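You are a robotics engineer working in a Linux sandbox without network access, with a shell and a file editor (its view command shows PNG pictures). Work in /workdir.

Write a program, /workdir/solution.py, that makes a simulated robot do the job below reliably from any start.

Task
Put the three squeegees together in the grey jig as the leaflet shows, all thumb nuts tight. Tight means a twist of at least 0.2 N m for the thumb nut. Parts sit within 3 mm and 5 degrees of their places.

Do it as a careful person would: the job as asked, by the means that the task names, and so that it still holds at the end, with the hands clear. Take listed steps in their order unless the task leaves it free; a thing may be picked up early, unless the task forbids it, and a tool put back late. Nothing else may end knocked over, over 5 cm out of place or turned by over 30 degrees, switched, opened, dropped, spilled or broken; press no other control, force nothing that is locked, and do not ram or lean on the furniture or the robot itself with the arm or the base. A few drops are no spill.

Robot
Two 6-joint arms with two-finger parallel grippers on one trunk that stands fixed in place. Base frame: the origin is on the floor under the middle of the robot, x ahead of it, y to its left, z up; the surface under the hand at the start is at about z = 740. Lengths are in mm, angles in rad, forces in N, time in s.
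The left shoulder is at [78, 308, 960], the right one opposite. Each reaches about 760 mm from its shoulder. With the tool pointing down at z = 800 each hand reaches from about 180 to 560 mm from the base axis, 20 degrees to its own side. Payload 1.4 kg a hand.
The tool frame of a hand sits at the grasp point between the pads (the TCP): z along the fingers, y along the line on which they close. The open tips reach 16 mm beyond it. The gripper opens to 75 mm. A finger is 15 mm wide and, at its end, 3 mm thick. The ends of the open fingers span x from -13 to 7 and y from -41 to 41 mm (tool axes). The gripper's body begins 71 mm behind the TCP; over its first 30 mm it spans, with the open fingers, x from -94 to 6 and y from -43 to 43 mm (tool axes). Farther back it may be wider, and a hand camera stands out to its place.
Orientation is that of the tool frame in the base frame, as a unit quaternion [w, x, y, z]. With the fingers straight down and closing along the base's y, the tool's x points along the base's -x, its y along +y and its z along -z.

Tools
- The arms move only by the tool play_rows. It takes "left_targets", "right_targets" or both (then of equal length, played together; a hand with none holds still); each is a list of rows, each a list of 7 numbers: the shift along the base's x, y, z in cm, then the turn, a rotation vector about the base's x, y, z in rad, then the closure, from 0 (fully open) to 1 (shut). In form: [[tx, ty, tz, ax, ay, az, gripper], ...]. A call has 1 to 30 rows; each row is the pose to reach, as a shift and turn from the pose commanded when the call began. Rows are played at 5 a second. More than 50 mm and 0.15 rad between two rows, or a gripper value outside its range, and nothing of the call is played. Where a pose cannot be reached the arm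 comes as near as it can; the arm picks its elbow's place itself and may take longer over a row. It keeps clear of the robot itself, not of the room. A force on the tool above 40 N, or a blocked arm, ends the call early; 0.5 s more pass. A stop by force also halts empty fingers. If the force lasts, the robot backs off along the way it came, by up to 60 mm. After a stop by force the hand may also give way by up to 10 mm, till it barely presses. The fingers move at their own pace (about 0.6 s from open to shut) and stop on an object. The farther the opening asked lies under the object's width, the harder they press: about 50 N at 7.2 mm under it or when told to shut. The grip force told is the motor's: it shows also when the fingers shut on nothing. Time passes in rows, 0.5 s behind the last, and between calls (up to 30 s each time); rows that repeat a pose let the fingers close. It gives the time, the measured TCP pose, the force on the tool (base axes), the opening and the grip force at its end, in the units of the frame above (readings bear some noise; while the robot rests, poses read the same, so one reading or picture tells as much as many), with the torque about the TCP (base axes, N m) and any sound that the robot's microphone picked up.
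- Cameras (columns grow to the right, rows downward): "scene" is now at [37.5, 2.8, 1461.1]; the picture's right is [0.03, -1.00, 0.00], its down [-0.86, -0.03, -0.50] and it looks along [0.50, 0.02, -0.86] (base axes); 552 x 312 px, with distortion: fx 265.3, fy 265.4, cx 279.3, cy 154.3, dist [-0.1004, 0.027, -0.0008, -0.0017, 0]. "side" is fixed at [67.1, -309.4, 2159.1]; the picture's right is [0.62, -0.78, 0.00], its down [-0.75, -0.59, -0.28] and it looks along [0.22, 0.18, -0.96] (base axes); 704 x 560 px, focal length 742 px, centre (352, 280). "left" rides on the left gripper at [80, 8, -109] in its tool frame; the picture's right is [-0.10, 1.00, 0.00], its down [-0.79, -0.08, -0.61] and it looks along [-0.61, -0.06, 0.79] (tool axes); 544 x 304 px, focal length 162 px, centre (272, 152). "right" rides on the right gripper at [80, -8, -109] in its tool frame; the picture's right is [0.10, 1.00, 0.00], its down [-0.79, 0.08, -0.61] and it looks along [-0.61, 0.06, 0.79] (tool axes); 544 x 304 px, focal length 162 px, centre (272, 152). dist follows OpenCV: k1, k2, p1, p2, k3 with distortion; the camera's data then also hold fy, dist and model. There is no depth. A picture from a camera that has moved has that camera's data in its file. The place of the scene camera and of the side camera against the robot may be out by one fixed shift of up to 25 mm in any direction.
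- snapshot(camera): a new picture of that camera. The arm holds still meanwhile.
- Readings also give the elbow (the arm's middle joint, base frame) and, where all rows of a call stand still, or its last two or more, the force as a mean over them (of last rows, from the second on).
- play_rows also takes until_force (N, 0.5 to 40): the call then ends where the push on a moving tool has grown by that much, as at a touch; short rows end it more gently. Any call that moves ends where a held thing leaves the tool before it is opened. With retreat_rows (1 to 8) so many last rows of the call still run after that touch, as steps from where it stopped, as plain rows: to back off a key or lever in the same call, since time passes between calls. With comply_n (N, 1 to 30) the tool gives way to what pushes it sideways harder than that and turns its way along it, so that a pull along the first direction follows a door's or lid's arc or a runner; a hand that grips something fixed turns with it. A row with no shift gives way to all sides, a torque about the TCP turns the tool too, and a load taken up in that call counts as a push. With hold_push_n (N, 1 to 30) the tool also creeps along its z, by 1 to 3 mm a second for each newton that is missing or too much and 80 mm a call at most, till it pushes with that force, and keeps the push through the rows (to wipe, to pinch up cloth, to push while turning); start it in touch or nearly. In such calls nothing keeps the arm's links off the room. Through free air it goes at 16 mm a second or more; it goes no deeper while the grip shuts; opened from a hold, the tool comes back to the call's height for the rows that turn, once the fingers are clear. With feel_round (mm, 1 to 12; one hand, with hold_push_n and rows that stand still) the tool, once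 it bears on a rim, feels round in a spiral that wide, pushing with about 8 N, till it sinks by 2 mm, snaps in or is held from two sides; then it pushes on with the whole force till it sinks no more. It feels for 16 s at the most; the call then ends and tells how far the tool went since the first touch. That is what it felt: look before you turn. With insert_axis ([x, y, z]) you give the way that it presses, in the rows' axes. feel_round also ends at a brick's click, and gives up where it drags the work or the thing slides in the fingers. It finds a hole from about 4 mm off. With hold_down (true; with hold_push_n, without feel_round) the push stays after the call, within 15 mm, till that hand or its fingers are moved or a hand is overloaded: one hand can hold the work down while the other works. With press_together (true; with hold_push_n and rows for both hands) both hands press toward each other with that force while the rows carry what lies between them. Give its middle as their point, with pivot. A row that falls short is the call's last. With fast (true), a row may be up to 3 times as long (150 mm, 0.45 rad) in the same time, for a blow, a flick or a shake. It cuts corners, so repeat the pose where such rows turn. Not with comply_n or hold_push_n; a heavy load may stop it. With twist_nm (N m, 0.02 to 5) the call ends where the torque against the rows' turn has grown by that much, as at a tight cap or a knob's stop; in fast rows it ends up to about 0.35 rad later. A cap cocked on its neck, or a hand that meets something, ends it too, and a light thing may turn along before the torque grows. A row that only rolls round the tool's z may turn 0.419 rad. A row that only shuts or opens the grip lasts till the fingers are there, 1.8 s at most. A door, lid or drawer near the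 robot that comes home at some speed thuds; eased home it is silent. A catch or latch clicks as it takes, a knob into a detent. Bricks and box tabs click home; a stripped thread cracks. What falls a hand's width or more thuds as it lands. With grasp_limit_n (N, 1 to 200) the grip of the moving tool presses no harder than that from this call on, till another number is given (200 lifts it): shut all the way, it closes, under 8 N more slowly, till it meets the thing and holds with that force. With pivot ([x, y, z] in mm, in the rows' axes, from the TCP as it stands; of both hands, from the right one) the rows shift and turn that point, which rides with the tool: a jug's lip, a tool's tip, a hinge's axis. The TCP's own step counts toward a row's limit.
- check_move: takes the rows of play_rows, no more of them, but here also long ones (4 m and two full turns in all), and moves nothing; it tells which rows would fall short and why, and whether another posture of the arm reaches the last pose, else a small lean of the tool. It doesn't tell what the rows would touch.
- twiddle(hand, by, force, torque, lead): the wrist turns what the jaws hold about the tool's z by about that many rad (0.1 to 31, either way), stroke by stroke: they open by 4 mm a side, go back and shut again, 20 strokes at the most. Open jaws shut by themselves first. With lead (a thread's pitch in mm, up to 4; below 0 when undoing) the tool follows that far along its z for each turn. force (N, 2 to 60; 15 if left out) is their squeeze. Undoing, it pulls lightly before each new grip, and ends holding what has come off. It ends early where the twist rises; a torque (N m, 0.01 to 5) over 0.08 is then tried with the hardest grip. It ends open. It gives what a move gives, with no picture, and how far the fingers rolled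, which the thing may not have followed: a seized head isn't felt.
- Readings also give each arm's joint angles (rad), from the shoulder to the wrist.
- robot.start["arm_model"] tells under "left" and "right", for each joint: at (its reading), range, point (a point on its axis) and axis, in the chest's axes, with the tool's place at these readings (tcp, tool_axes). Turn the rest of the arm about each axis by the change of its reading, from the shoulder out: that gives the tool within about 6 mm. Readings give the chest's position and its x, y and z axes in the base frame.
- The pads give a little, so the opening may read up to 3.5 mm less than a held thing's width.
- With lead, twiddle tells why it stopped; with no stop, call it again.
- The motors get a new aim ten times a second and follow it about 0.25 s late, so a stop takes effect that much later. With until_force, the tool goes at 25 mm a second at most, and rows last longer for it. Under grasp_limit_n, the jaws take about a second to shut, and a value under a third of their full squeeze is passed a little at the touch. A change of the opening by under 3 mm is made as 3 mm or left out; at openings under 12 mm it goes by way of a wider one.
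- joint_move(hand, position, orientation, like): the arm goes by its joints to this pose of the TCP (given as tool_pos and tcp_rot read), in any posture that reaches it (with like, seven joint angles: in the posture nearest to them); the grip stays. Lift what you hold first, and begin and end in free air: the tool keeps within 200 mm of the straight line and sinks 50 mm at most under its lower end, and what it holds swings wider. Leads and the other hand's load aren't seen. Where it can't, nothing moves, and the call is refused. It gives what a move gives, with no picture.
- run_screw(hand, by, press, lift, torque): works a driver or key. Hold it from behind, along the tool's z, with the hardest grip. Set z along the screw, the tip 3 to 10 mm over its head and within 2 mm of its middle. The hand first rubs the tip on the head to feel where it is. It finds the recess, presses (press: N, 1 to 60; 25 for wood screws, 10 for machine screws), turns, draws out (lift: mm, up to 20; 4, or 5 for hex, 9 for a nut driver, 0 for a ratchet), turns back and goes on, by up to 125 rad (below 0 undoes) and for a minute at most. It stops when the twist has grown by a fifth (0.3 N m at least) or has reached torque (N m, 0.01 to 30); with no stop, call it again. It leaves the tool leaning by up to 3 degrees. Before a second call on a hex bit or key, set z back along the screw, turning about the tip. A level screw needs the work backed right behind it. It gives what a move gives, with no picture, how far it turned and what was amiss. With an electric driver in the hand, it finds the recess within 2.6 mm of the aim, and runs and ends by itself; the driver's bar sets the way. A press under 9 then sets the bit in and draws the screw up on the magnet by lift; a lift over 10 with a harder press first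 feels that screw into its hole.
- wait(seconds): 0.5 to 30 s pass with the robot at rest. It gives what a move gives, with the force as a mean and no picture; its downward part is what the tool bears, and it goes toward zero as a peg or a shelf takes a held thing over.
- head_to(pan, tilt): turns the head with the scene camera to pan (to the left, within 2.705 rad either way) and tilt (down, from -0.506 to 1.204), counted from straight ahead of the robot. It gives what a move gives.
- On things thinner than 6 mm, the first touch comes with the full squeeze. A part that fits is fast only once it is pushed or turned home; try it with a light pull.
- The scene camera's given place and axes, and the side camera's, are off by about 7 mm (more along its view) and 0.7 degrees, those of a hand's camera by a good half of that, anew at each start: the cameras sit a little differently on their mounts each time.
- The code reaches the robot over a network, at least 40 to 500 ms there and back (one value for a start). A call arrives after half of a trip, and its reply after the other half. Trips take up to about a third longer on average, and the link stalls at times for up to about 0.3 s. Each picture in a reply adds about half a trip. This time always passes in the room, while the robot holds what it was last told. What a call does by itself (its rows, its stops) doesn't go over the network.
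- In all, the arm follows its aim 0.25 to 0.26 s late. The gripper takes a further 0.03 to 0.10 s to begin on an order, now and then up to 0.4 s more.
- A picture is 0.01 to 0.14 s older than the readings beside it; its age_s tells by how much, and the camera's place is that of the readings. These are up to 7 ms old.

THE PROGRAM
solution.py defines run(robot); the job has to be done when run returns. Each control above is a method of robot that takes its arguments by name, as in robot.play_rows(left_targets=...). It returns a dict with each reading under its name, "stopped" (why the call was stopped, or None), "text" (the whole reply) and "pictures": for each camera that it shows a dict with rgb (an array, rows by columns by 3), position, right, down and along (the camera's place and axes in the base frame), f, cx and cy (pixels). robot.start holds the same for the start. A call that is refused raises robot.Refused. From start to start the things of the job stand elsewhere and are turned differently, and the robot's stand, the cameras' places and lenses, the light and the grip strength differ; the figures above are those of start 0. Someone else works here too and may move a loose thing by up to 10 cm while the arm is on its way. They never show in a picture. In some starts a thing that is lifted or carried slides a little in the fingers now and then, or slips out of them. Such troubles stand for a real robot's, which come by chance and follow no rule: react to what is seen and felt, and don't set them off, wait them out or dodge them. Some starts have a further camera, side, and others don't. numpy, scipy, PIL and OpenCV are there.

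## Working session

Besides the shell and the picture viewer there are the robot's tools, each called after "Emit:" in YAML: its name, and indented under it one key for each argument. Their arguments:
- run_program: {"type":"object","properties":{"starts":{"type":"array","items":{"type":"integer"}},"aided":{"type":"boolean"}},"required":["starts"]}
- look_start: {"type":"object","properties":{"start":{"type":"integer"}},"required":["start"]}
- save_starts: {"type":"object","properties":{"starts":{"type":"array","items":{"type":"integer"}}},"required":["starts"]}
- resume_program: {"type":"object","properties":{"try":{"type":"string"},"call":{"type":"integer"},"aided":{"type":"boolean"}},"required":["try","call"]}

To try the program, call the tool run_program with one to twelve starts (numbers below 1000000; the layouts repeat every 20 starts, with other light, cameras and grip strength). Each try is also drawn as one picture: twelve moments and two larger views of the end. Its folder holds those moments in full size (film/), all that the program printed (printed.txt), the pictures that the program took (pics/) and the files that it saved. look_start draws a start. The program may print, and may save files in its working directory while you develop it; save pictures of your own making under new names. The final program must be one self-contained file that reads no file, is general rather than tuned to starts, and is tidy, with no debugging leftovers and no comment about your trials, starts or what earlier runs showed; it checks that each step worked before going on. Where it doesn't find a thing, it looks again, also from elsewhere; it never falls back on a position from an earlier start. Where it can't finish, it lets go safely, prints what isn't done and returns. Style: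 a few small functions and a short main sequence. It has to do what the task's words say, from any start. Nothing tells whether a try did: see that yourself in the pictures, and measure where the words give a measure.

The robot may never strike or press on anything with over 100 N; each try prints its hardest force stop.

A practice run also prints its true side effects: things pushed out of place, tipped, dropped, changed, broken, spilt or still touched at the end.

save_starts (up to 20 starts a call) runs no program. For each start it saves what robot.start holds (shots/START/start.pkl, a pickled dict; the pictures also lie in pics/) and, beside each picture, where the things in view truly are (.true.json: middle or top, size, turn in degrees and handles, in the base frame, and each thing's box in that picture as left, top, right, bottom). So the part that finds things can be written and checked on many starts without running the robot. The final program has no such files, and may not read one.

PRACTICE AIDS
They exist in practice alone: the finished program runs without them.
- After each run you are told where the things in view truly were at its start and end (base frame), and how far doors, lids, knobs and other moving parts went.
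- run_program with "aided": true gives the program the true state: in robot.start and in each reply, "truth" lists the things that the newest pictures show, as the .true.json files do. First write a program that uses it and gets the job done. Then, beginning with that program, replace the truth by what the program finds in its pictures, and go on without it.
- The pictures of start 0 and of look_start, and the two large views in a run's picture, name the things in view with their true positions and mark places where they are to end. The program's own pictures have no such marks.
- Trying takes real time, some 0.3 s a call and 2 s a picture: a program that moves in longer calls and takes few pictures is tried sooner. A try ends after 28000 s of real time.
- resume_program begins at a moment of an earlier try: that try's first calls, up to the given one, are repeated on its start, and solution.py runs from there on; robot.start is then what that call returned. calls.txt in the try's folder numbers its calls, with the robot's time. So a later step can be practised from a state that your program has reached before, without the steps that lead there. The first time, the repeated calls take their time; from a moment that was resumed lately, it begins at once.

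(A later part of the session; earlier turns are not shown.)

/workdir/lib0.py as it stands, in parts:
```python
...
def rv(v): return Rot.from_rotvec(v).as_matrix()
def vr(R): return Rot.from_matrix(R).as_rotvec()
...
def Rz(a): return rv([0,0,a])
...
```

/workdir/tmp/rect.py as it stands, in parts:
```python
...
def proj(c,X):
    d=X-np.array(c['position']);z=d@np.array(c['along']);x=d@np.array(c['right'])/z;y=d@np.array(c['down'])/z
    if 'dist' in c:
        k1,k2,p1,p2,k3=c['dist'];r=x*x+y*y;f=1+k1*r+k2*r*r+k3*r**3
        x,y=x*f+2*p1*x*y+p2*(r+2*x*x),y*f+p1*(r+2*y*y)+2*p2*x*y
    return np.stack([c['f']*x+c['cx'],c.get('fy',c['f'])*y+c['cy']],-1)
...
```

View /workdir/tmp/z1.png

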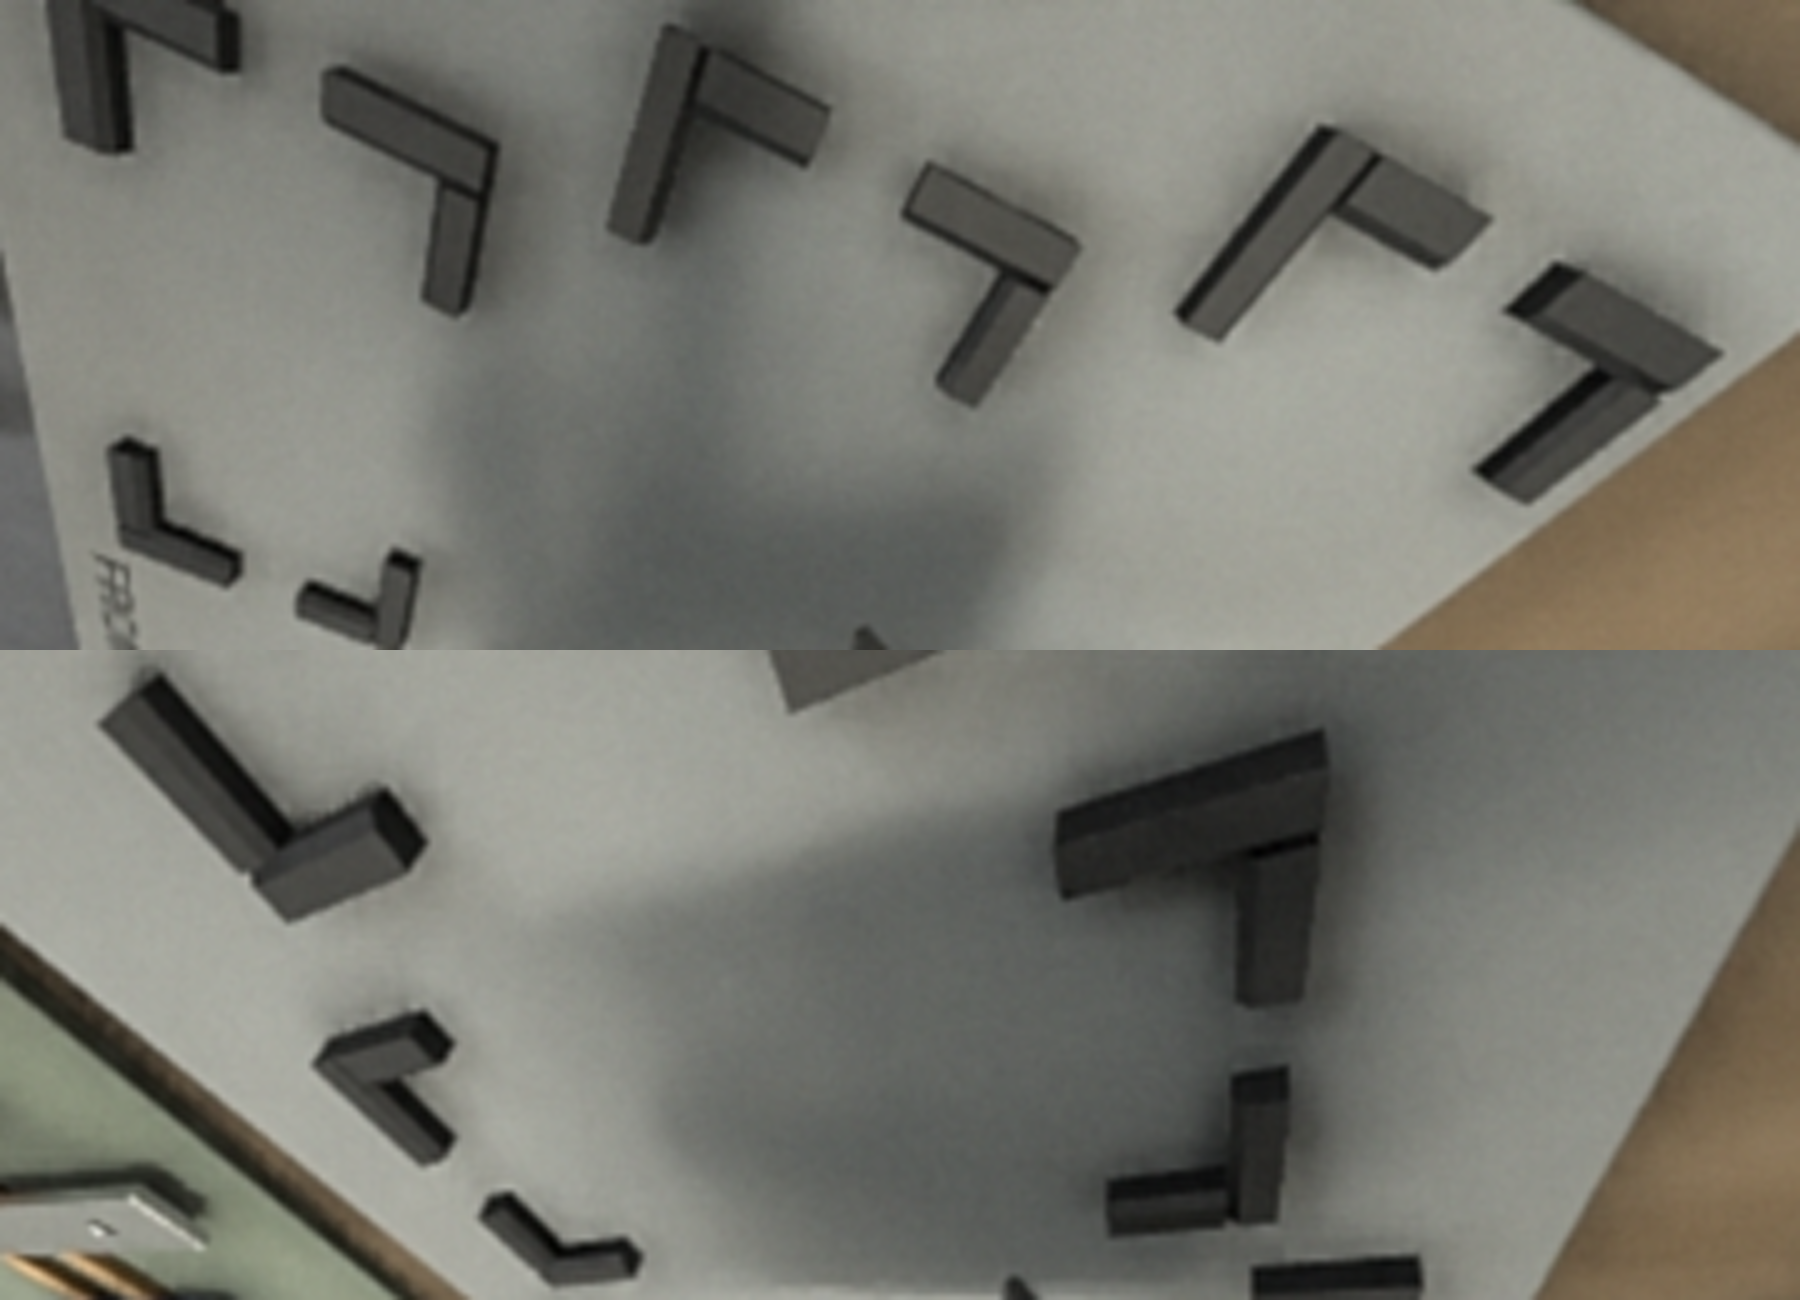

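View /workdir/tmp/z2.png

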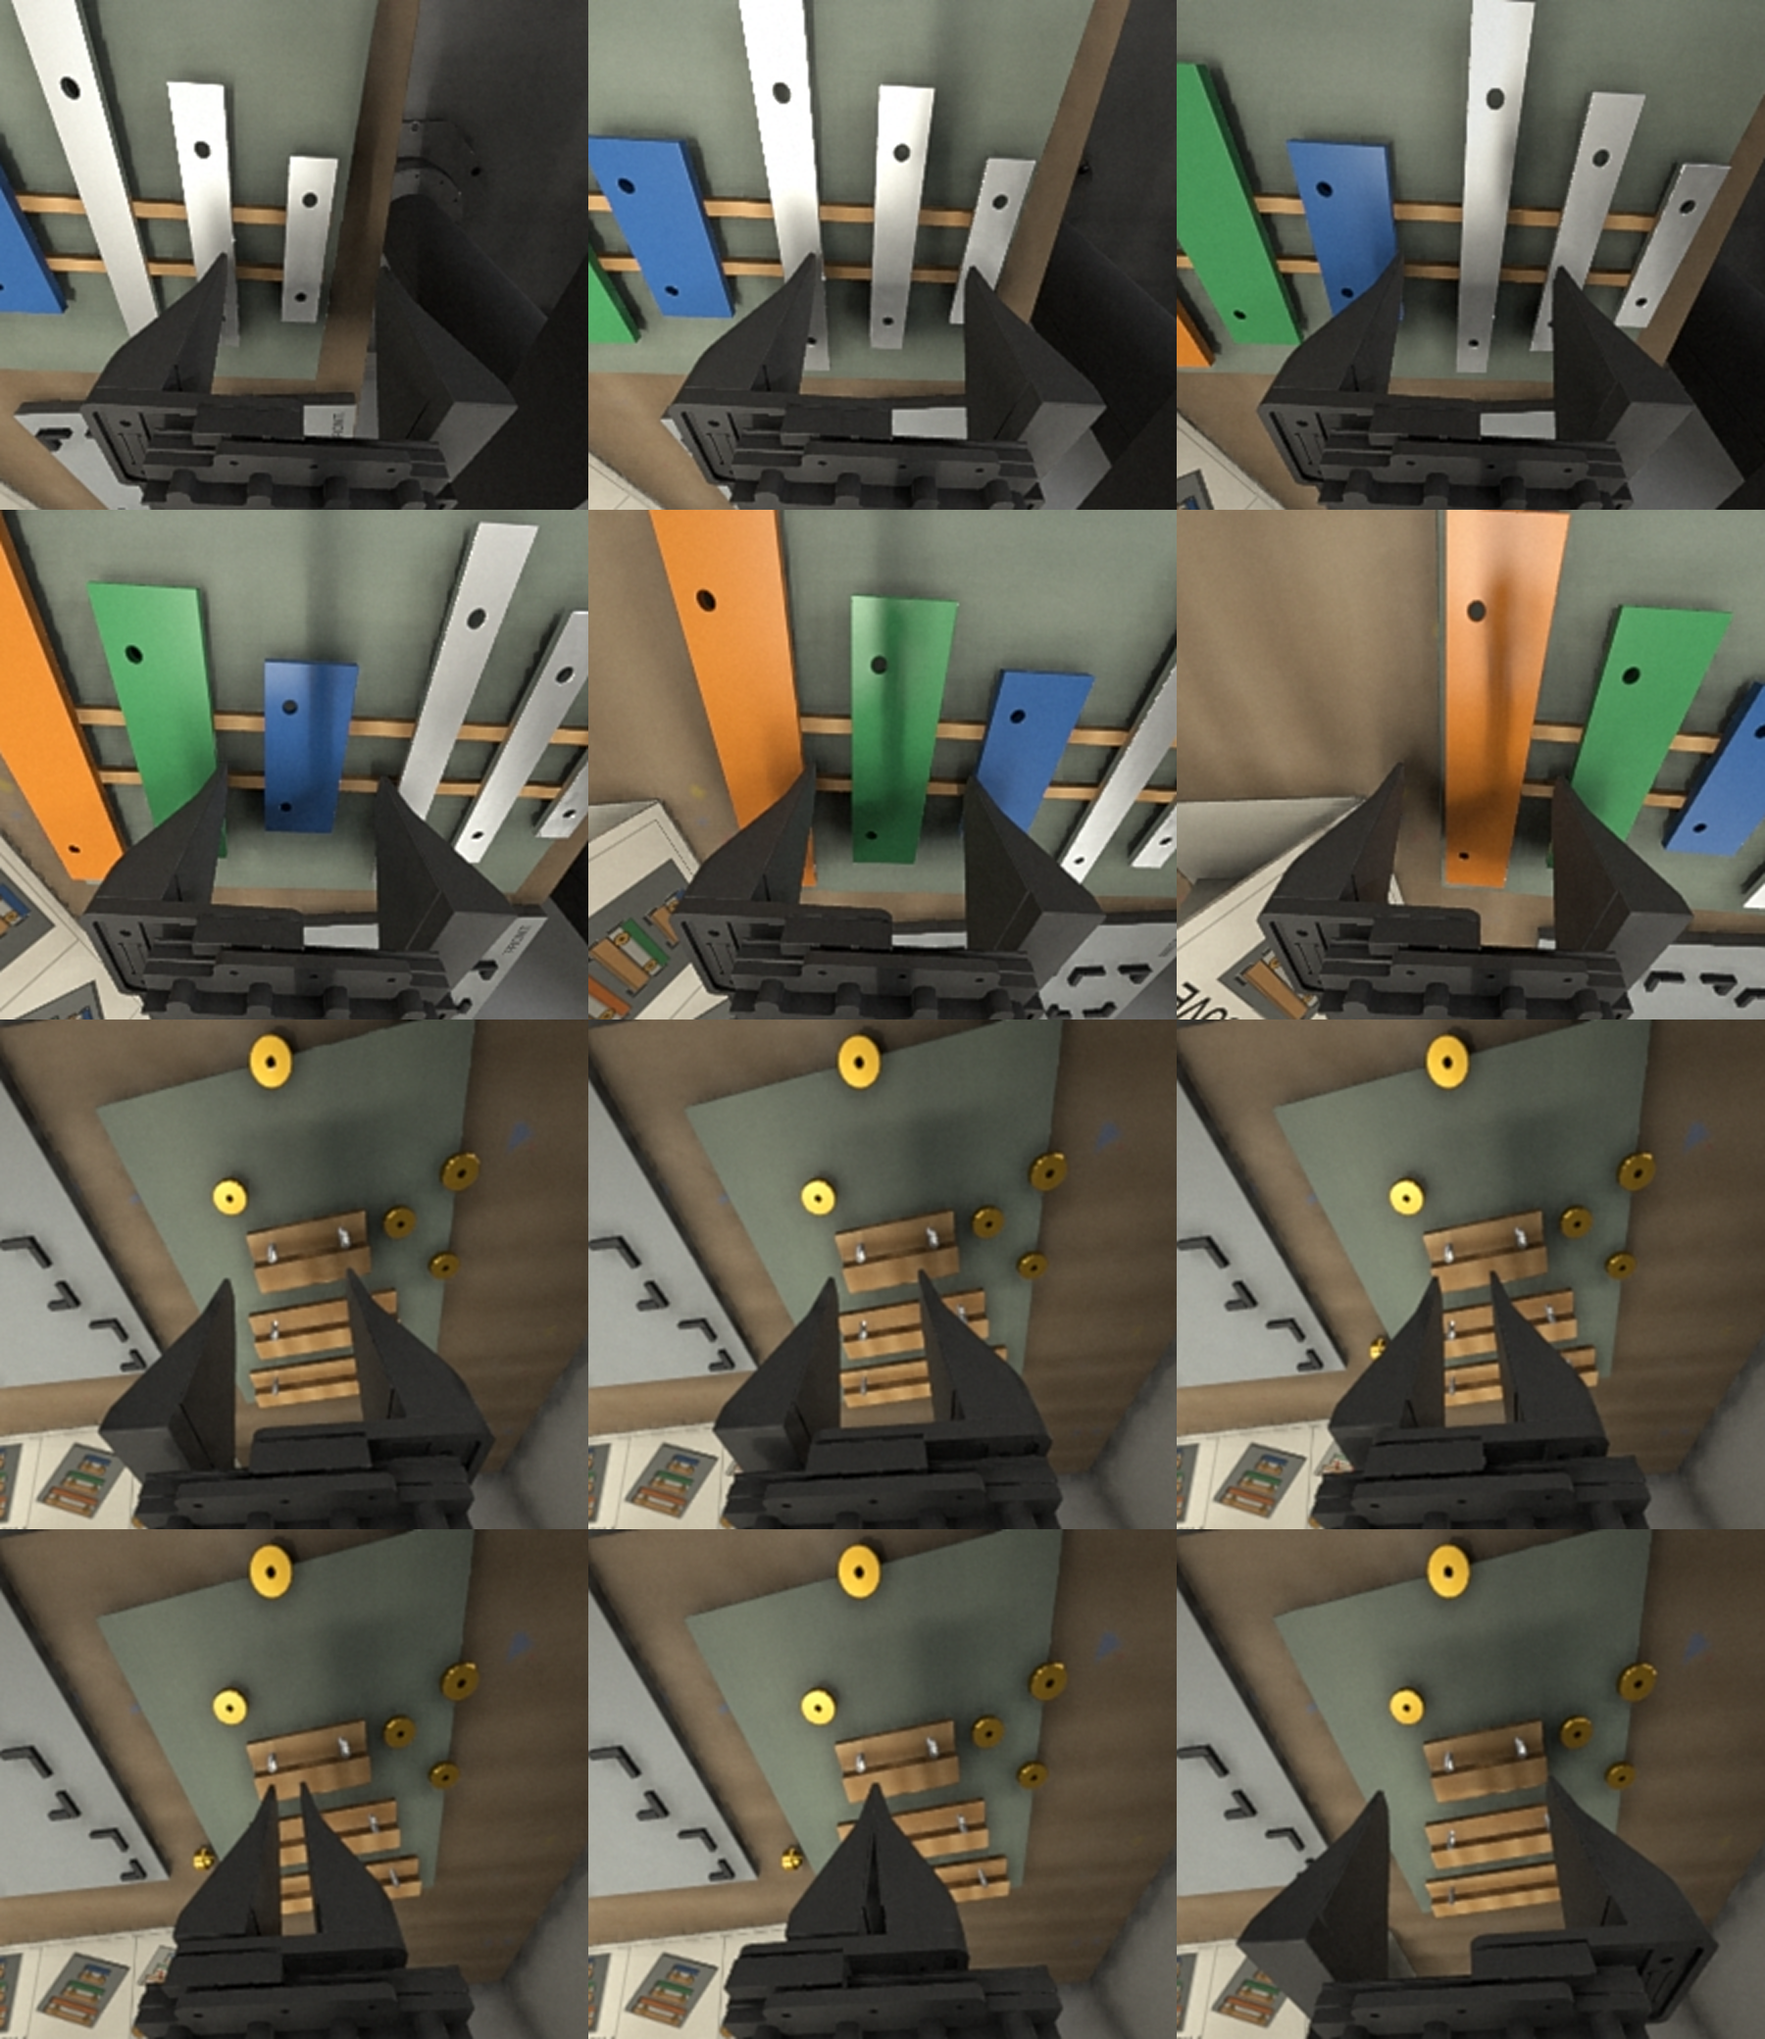

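```bash
cd /workdir; cat > vis0.py <<'E'
import numpy as np, cv2
from lib0 import *
def T(R=np.eye(3),p=(0,0,0)):
    M=np.eye(4);M[:3,:3]=R;M[:3,3]=p;return M
def inv(M): return T(M[:3,:3].T,-M[:3,:3].T@M[:3,3])
def app(M,X): return X@M[:3,:3].T+M[:3,3]
def delta(v): return T(rv(v[3:]),v[:3])
def undelta(M): return np.r_[M[:3,3],vr(M[:3,:3])]
def campose(c): return T(Rot.from_matrix(np.array([c['right'],c['down'],c['along']]).T).as_matrix(),c['position'])
def project(c,X):
    z=np.maximum(X[...,2],1);x=X[...,0]/z;y=X[...,1]/z
    if 'dist' in c:
        k1,k2,p1,p2,k3=c['dist'];r=np.minimum(x*x+y*y,3);f=1+k1*r+k2*r*r+k3*r**3
        x,y=x*f+2*p1*x*y+p2*(r+2*x*x),y*f+p1*(r+2*y*y)+2*p2*x*y
    return np.stack([c['f']*x+c['cx']-.5,c.get('fy',c['f'])*y+c['cy']-.5],-1)
class Model:
    def __init__(s): s.X=[];s.D=[];s.N1=[];s.N2=[];s.G=[];s.solids=[]
    def edge(s,a,b,n1,n2,g,n):
        a=np.array(a,float);b=np.array(b,float)
        for t in (np.arange(n)+1)/(n+1):
            s.X.append(a+(b-a)*t);s.D.append((b-a)/np.linalg.norm(b-a));s.N1.append(n1);s.N2.append(n2);s.G.append(g)
    def prism(s,prof,x0,x1,g,nl,ns,M=np.eye(4),convex=True):
        """profile (y,z) counter-clockwise, extruded along x"""
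        k0=len(s.X);prof=np.array(prof,float);n=len(prof)
        e=np.roll(prof,-1,0)-prof;N=np.c_[np.zeros(n),e[:,1],-e[:,0]];N/=np.linalg.norm(N,axis=1)[:,None]
        for i in range(n):
            a,b=prof[i],prof[(i+1)%n]
            s.edge([x0,*a],[x1,*a],N[i-1],N[i],g,nl)
            s.edge([x0,*a],[x0,*b],N[i],[-1,0,0],g,ns[i]);s.edge([x1,*a],[x1,*b],N[i],[1,0,0],g,ns[i])
        for k in range(k0,len(s.X)):
            s.X[k]=app(M,s.X[k])
            for A in(s.D,s.N1,s.N2):A[k]=M[:3,:3]@np.array(A[k])
        if convex: s.solid(prof,x0,x1,M)
    def solid(s,prof,x0,x1,M=np.eye(4)):
        prof=np.array(prof,float);n=len(prof)
        e=np.roll(prof,-1,0)-prof;N=np.c_[np.zeros(n),e[:,1],-e[:,0]];N/=np.linalg.norm(N,axis=1)[:,None]
        d=np.r_[(N[:,1:]*prof).sum(1),-x0,x1];N=np.vstack([N,[-1,0,0],[1,0,0]])@M[:3,:3].T
        s.solids.append((N,d+N@M[:3,3]))
    def circle(s,c,r,g,n,up=1,side=True):
        for a in np.arange(n)*2*np.pi/n:
            u=np.array([np.cos(a),np.sin(a),0])
            s.X.append(np.array(c)+r*u);s.D.append([-u[1],u[0],0]);s.N1.append([0,0,up]);s.N2.append(u if side else[0,0,up]);s.G.append(g)
    def done(s):
        for k in'X D N1 N2 G'.split(): setattr(s,k,np.array(getattr(s,k),float))
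        return s
    def hides(s,eye,X):
        h=np.zeros(len(X),bool)
        for N,d in s.solids:
            a=N@eye-(d-.15);b=(X-eye)@N.T
            with np.errstate(all='ignore'): t=-a/b
            lo=np.where(b<0,t,0).max(1);hi=np.where(b>0,t,1).min(1)
            h|=(np.maximum(lo,0)<np.minimum(hi,1))
        return h
def rect(y0,y1,z0,z1): return[(y0,z0),(y1,z0),(y1,z1),(y0,z1)]
DIM=dict(jt=12,bh=12,bw=8,bl=28,c=.75,chw=4,chh=6,y0=-88,y1=7,y2=102,jx=130,jy=150,
         hb=10,hr=22,hy=2,sy=-15,sr=3,sh=34,hw=28,rw=21,rt=7,ry=8,rr=3.5,bw2=11,bt=5,br=3.5,s0=30,s1=50,s2=70)
LEN=[100,150,200]
def jig(D=DIM):
    m=Model();m.prism(rect(-D['jy'],D['jy'],0,D['jt']),-D['jx'],D['jx'],0,40,[40,1,40,1])
    z0=D['jt'];z1=z0+D['bh']
    prof=[(0,z0),(D['bw'],z0),(D['bw'],z1),(D['chw'],z1),(0,z1-D['chh'])]
    for i in range(3):
        a=LEN[i]/2+D['c'];b=28+D['c'];cy=D['y%d'%i]
        for ang,h,w in((0,b,a),(1,a,b),(2,b,a),(3,a,b)):
            M=T(p=[0,cy,0])@T(Rz(ang*np.pi/2))@T(p=[0,h,0])
            e=w+D['bw']
            m.prism(prof,e-D['bl'],e,1,8,[2,2,2,1,1],M);m.prism(prof,-e,-e+D['bl'],1,8,[2,2,2,1,1],M)
    return m.done()
def handle(i,D=DIM):
    m=Model();L=LEN[i]/2;w=D['hw']
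    m.prism([(-w,0),(w,0),(w,D['hr']),(D['hy'],D['hr']),(D['hy'],D['hb']),(-w,D['hb'])],-L,L,0,int(L/2),[14,5,7,3,8,2],convex=False)
    m.solid(rect(-w,w,0,D['hb']),-L,L);m.solid(rect(D['hy'],w,0,D['hr']),-L,L)
    for sx in(-1,1):
        x=sx*D['s%d'%i];m.circle([x,D['sy'],D['sh']],D['sr'],2,12);m.solid(rect(D['sy']-2,D['sy']+2,0,D['sh']),x-2,x+2)
        m.circle([x,D['sy'],D['hb']],D['sr'],3,12,-1)
    return m.done()
def plate(i,w,t,y,r,s):
    m=Model();L=LEN[i]/2
    m.prism(rect(-w,w,0,t),-L,L,0,int(L/2),[10,1,10,1])
    for sx in(-1,1): m.circle([sx*s,y,t],r,2,16,side=False)
    return m.done()
def rubber(i,D=DIM): return plate(i,D['rw'],D['rt'],D['ry'],D['rr'],D['s%d'%i])
def bar(i,D=DIM): return plate(i,D['bw2'],D['bt'],0,D['br'],D['s%d'%i])
def gripmask(h,w=75):
    m=np.zeros((304,544),np.uint8)
    P=np.array([(232,130),(243,136),(244,232),(282,210),(324,208),(314,124),(328,126),(398,184),(420,222),(386,290),(386,304),(190,304),(188,250),(158,220),(166,196)])
    if h=='right':P=P*[-1,1]+[544,0]
    cv2.fillPoly(m,[P.astype(np.int32)],1);return cv2.dilate(m,np.ones((9,9)))
def visible(m,M,c,mask=None):
    eye=inv(M)[:3,3];v=eye-m.X;v/=np.linalg.norm(v,axis=1)[:,None]
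    f1=(v*m.N1).sum(1);f2=(v*m.N2).sum(1)
    Xc=app(M,m.X);u=project(c,Xc);H,W=c['rgb'].shape[:2]
    ok=((f1>0)|(f2>0))&(Xc[:,2]>20)&(u[:,0]>3)&(u[:,0]<W-4)&(u[:,1]>3)&(u[:,1]<H-4)
    i=np.flatnonzero(ok);i=i[~m.hides(eye,m.X[i])]
    if mask is not None: i=i[mask[u[i,1].astype(int),u[i,0].astype(int)]==0]
    t=project(c,app(M,m.X[i]+m.D[i]*.1))-u[i];t/=np.linalg.norm(t,axis=1)[:,None]+1e-9
    sil=(f1[i]>0)!=(f2[i]>0)
    return i,u[i],np.c_[t[:,1],-t[:,0]],sil
def sample(im,u): return cv2.remap(im,u[...,0].astype(np.float32),u[...,1].astype(np.float32),cv2.INTER_LINEAR,borderMode=cv2.BORDER_REPLICATE)
def prep(c):
    if 'im' not in c: c['im']=cv2.GaussianBlur(c['rgb'].astype(np.float32),(0,0),.6)
    return c['im']
def measure(c,u,n,r):
    im=prep(c);s=np.arange(-r-1,r+1.01,.5);t=np.c_[-n[:,1],n[:,0]]
    P=sum(sample(im,u[:,None]+n[:,None]*s[None,:,None]+k*t[:,None]) for k in(-1,0,1))/3
    G=np.linalg.norm(P[:,2:]-P[:,:-2],axis=2);s=s[1:-1]
    pk=(G[:,1:-1]>=G[:,:-2])&(G[:,1:-1]>G[:,2:])
    sc=np.where(pk,G[:,1:-1],0)*np.exp(-.5*(s[1:-1]/r)**2)
    k=sc.argmax(1)+1;j=np.arange(len(u))
    a,b,d=G[j,k-1],G[j,k],G[j,k+1]
    return s[k]+.5*np.clip(.5*(a-d)/np.minimum(a-2*b+d,-1e-6),-1,1),np.where(sc.max(1)>0,b,0)
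def matches(m,M,c,mask,r,silonly=()):
    i,u,n,sil=visible(m,M,c,mask)
    keep=sil|~np.isin(m.G[i],silonly)
    i,u,n,sil=i[keep],u[keep],n[keep],sil[keep]
    if len(i)<8: return i[:0],u[:0],n[:0],np.zeros(0)
    d,g=measure(c,u,n,r)
    return i,u+n*d[:,None],n,np.clip((g-4)/20,0,1)
def fit(m,M,c,mask,rs=(8,6,4,3,2,2,1.5),silonly=()):
    for r in rs:
        i,u,n,w=matches(m,M,c,mask,r,silonly)
        if len(i)<8:return M,0,0
        for it in range(4):
            X=app(M,m.X[i]);ctr=X.mean(0);e=((project(c,X)-u)*n).sum(1)
            J=np.stack([((project(c,app(delta(np.eye(6)[k]*1e-3),X-ctr)+ctr)-u)*n).sum(1)-e for k in range(6)],1)*1e3
            ww=w/(1+(e/(r*.25))**2)
            dv=-np.linalg.solve(J.T@(J*ww[:,None])+np.diag([.01]*3+[100]*3),J.T@(ww*e))
            M=T(p=ctr)@delta(dv)@T(p=-ctr)@M
    return M,((np.abs(e)<.7)&(w>.2)).mean(),len(i)
def coarse(m,M,c,mask,silonly=(),pred=None):
    """search camera rotation"""
    im=cv2.GaussianBlur(np.log(c['rgb'].astype(np.float32)+12),(0,0),1.3)
    gx=cv2.Sobel(im,-1,1,0)/8;gy=cv2.Sobel(im,-1,0,1)/8
    i,u,n,sil=visible(m,M,c,mask)
    keep=sil|~np.isin(m.G[i],silonly);i,n=i[keep],n[keep]
    if len(i)<8:return[M]
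    X=app(M,m.X[i]);a=np.radians(np.arange(-9,9.1,.75));b=np.radians(np.arange(-6,6.1,1.5))
    V=np.stack(np.meshgrid(a,a,b),-1).reshape(-1,3);R=Rot.from_rotvec(V).as_matrix()
    U=project(c,np.einsum('kij,nj->kni',R,X))
    g=np.linalg.norm(sample(gx,U)*n[:,0,None]+sample(gy,U)*n[:,1,None],axis=2)
    g=np.minimum(g,.15)*(sample(mask,U)==0)
    sc=g.mean(1);out=[]
    for _ in range(4):
        k=sc.argmax();out.append(T(R[k])@M);sc[np.linalg.norm(V-V[k],axis=1)<.035]=0
    return out
def draw(c,items,mask=None,k=3,silonly=()):
    im=cv2.resize(c['rgb'][...,::-1],None,fx=k,fy=k,interpolation=cv2.INTER_CUBIC)
    for m,M in items:
        i,u,n,sil=visible(m,M,c,mask)
        for p,s in zip(u,sil): cv2.circle(im,tuple(np.round(((p+.5)*k-.5)*8).astype(int)),8,(0,0,255) if s else(255,0,255),-1,cv2.LINE_AA,3)
    return im
def objpose(t):
    return T(Rz(np.radians(t['yaw'])),np.array(t['centre'])-[0,0,t['size'][2]/2])
E
cat > tmp/f1.py <<'E'
import sys;sys.path.insert(0,'/workdir')
from vis0 import *
import pickle
out=[];ims=[]
for s in(12,6,19):
    d=pickle.load(open(f'runs/004_start{s}/log.pkl','rb'));TT={t['name']:t for t in d['truth']}
    for k,e in enumerate(d['log']):
        if e['tag'] in('scene','grip'):continue
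        c=e['pic'];mask=gripmask(e['h']);C=campose(c)
        if e['tag']=='jig':
            t=dict(TT['squeegee jig']);m=jig();so=(1,);kind=('jig',)
            if s==6 and k>=5:t['centre']=[391,1,752]
            if s==19:t['centre']=[518,-36,752];t['yaw']=-88
        else:
            t=TT[e['tag']];i={100:0,150:1,200:2}[t['size'][0]];so=()
            kind=(e['tag'].split()[-1],i);m=globals()[kind[0]](i)
        W=objpose(t);M0=inv(C)@W
        res=[fit(m,M,c,mask,silonly=so) for M in coarse(m,M0,c,mask,so)]
        M,q,n=max(res,key=lambda r:r[1]*r[2]**.5)
        Ct=W@inv(M);dv=undelta(inv(C)@Ct)
        print(s,k,e['h'],kind,round(q,2),n,dv[:3],np.degrees(dv[3:]))
        c.pop('im',None)
        out.append(dict(s=s,k=k,h=e['h'],kind=kind,M=M,W=W,q=q,n=n,c=c,read=e['read'],cp=e['cp'],cR=e['cR']))
        if s==12 and k in(2,9,21,24,58,64):ims.append(draw(c,[(m,M)],mask)[:600,350:1250])
pickle.dump(out,open('tmp/fits.pkl','wb'))
cv2.imwrite('tmp/z1.png',np.vstack([np.hstack(ims[i:i+2]) for i in(0,2,4)]))
E
time python3 tmp/f1.py > tmp/f1.txt; head -61 tmp/f1.txt
```

```text
12 1 left ('jig',) 0.64 503 [ 3.1  11.68  6.22] [4.71 1.24 1.19]
12 2 left ('jig',) 0.66 273 [ 5.6  -0.66  9.76] [3.74 2.49 1.91]
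12 3 left ('jig',) 0.76 342 [ 0.51  0.03 13.72] [1.87 3.77 3.22]
12 4 left ('jig',) 0.47 440 [ 3.59  8.55 11.51] [0.98 2.01 1.82]
12 5 left ('jig',) 0.73 409 [-7.3  -0.29 13.47] [-0.89  3.91  2.99]
12 6 left ('jig',) 0.73 191 [-1.97 -6.54 14.98] [0.96 4.02 2.79]
12 7 left ('jig',) 0.7 362 [ 0.21 -0.89 11.63] [3.14 3.16 2.3 ]
12 8 left ('jig',) 0.6 329 [7.49 3.97 6.78] [5.86 2.02 2.65]
12 9 left ('jig',) 0.73 562 [11.47  9.73  1.49] [ 5.42  0.28 -0.28]
12 10 left ('jig',) 0.67 412 [ 8.13 -9.39  1.94] [ 3.6  -2.79 -1.27]
12 11 left ('jig',) 0.75 420 [10.24 -7.8   5.97] [ 1.78 -4.   -2.08]
12 12 left ('jig',) 0.76 347 [  4.67 -13.5    8.69] [ 1.27 -5.54 -1.22]
12 13 left ('jig',) 0.77 423 [12.82 -6.72  2.04] [ 2.21 -3.72 -1.98]
12 14 left ('jig',) 0.72 366 [11.32 -2.06 -3.45] [ 3.66 -1.92 -2.33]
12 15 left ('jig',) 0.8 485 [13.87  8.77  0.86] [ 5.22 -1.5  -0.4 ]
12 16 left ('jig',) 0.73 458 [12.6   5.47  5.89] [ 5.11 -0.59  1.09]
12 17 left ('jig',) 0.46 366 [2.34 8.32 2.09] [6.71 2.77 3.74]
12 18 left ('jig',) 0.75 563 [ 6.32 14.39  7.4 ] [5.54 0.49 1.23]
12 19 left ('jig',) 0.62 304 [4.94 0.22 9.3 ] [4.01 2.7  1.47]
12 20 left ('jig',) 0.7 328 [10.12 11.36  5.13] [ 5.87 -0.09  0.27]
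12 21 left ('handle', 0) 0.68 165 [-30.31  22.67   0.09] [9.13 7.55 6.85]
12 22 left ('handle', 0) 0.63 139 [ 8.77 56.58 30.78] [19.86 -2.67 -1.59]
12 23 left ('handle', 0) 0.67 195 [34.45 18.36  3.86] [ 6.   -9.1  -7.12]
12 24 left ('handle', 1) 0.79 199 [-36.1   12.42   0.67] [6.11 9.9  8.71]
12 25 left ('handle', 1) 0.73 207 [ 9.81 53.12 22.73] [22.07 -1.15 -1.39]
12 26 left ('handle', 1) 0.74 224 [33.7  13.26  3.94] [ 3.9  -9.31 -7.06]
12 27 left ('handle', 2) 0.8 264 [-45.17  -0.88  12.28] [ 5.65 16.08 11.46]
12 28 left ('handle', 2) 0.68 326 [-11.37  20.18  -6.07] [ 9.63  0.61 -1.27]
12 29 left ('handle', 2) 0.75 271 [21.02 -1.3  -5.51] [ 2.56 -9.73 -9.11]
12 36 right ('jig',) 0.68 600 [-10.88  -2.87   5.59] [ 3.04  2.73 -1.77]
12 37 right ('jig',) 0.63 320 [-10.43  -7.28  -0.37] [ 2.75  3.56 -0.97]
12 38 right ('jig',) 0.49 322 [-9.1  -5.96  1.46] [ 2.94  3.32 -1.33]
12 39 right ('jig',) 0.74 355 [-6.68 -9.38  3.12] [ 0.05  3.84 -0.33]
12 40 right ('jig',) 0.64 431 [ -0.29 -12.46  10.76] [-0.72  4.17 -0.71]
12 41 right ('jig',) 0.65 388 [ -1.37 -14.64   7.3 ] [ 0.36  3.86 -0.48]
12 42 right ('jig',) 0.52 320 [-10.72  -4.68   4.03] [ 3.12  4.34 -1.03]
12 43 right ('jig',) 0.77 375 [-12.94   0.18   7.42] [ 2.51  2.2  -1.61]
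12 44 right ('jig',) 0.69 313 [-11.04  11.87   6.51] [ 4.42  2.04 -2.37]
12 45 right ('jig',) 0.69 362 [-11.69   1.99  13.81] [ 2.58  0.12 -3.19]
12 46 right ('jig',) 0.85 155 [ 0.1   3.96 13.72] [ 1.07 -0.32 -3.55]
12 47 right ('jig',) 0.7 318 [ 1.19  3.41 12.55] [ 0.77 -0.34 -3.88]
12 48 right ('jig',) 0.67 401 [ 9.81  6.13 10.68] [ 1.43 -3.53 -5.29]
12 49 right ('jig',) 0.62 458 [-4.13  7.67 10.75] [ 2.66 -0.51 -3.82]
12 50 right ('jig',) 0.76 413 [-11.15  -1.84   8.81] [ 2.86  0.97 -2.93]
12 51 right ('jig',) 0.64 557 [-12.02  -0.17   6.13] [ 3.18  1.99 -1.76]
12 52 right ('jig',) 0.7 561 [-10.87  -2.67   7.57] [ 2.93  2.12 -2.12]
12 53 right ('jig',) 0.71 469 [-11.89  -3.49   4.52] [ 2.64  1.6  -1.52]
12 54 right ('jig',) 0.68 443 [-10.32  -0.86   4.65] [ 2.53  1.93 -1.17]
12 55 right ('jig',) 0.66 405 [-10.72  -4.6    5.98] [ 2.81  1.75 -2.72]
12 56 right ('bar', 0) 0.85 114 [-3.27  1.35  1.9 ] [ 1.23  1.61 -1.97]
12 57 right ('bar', 0) 0.85 129 [-2.14 19.82  9.03] [ 6.75  1.22 -2.03]
12 58 right ('bar', 1) 1.0 138 [-3.79  0.46  2.1 ] [ 1.    1.83 -1.6 ]
12 59 right ('bar', 1) 0.92 165 [-5.3  39.67 20.47] [14.15  2.47 -1.37]
12 60 right ('bar', 2) 0.98 140 [-10.44  -1.38   3.93] [0.57 4.16 0.25]
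12 61 right ('bar', 2) 0.93 204 [-6.1  40.17 21.15] [14.38  2.69 -1.19]
12 62 right ('rubber', 0) 0.82 114 [ 2.06 -1.32  3.4 ] [ 0.42  0.12 -2.82]
12 63 right ('rubber', 0) 0.81 129 [-0.6  26.41 11.33] [ 9.13  1.3  -2.21]
12 64 right ('rubber', 1) 0.88 138 [-2.18 -0.21  3.07] [ 0.74  1.59 -1.62]
12 65 right ('rubber', 1) 0.78 165 [-21.5   42.7   13.65] [16.84  3.13  0.24]
12 66 right ('rubber', 2) 0.9 188 [-2.36 -3.32  6.26] [ 0.12  2.5  -1.15]
12 67 right ('rubber', 2) 0.94 204 [-2.44  3.25  5.48] [ 2.97  2.2  -1.98]
real	1m6.303s
user	1m2.560s
sys	0m6.629s
```

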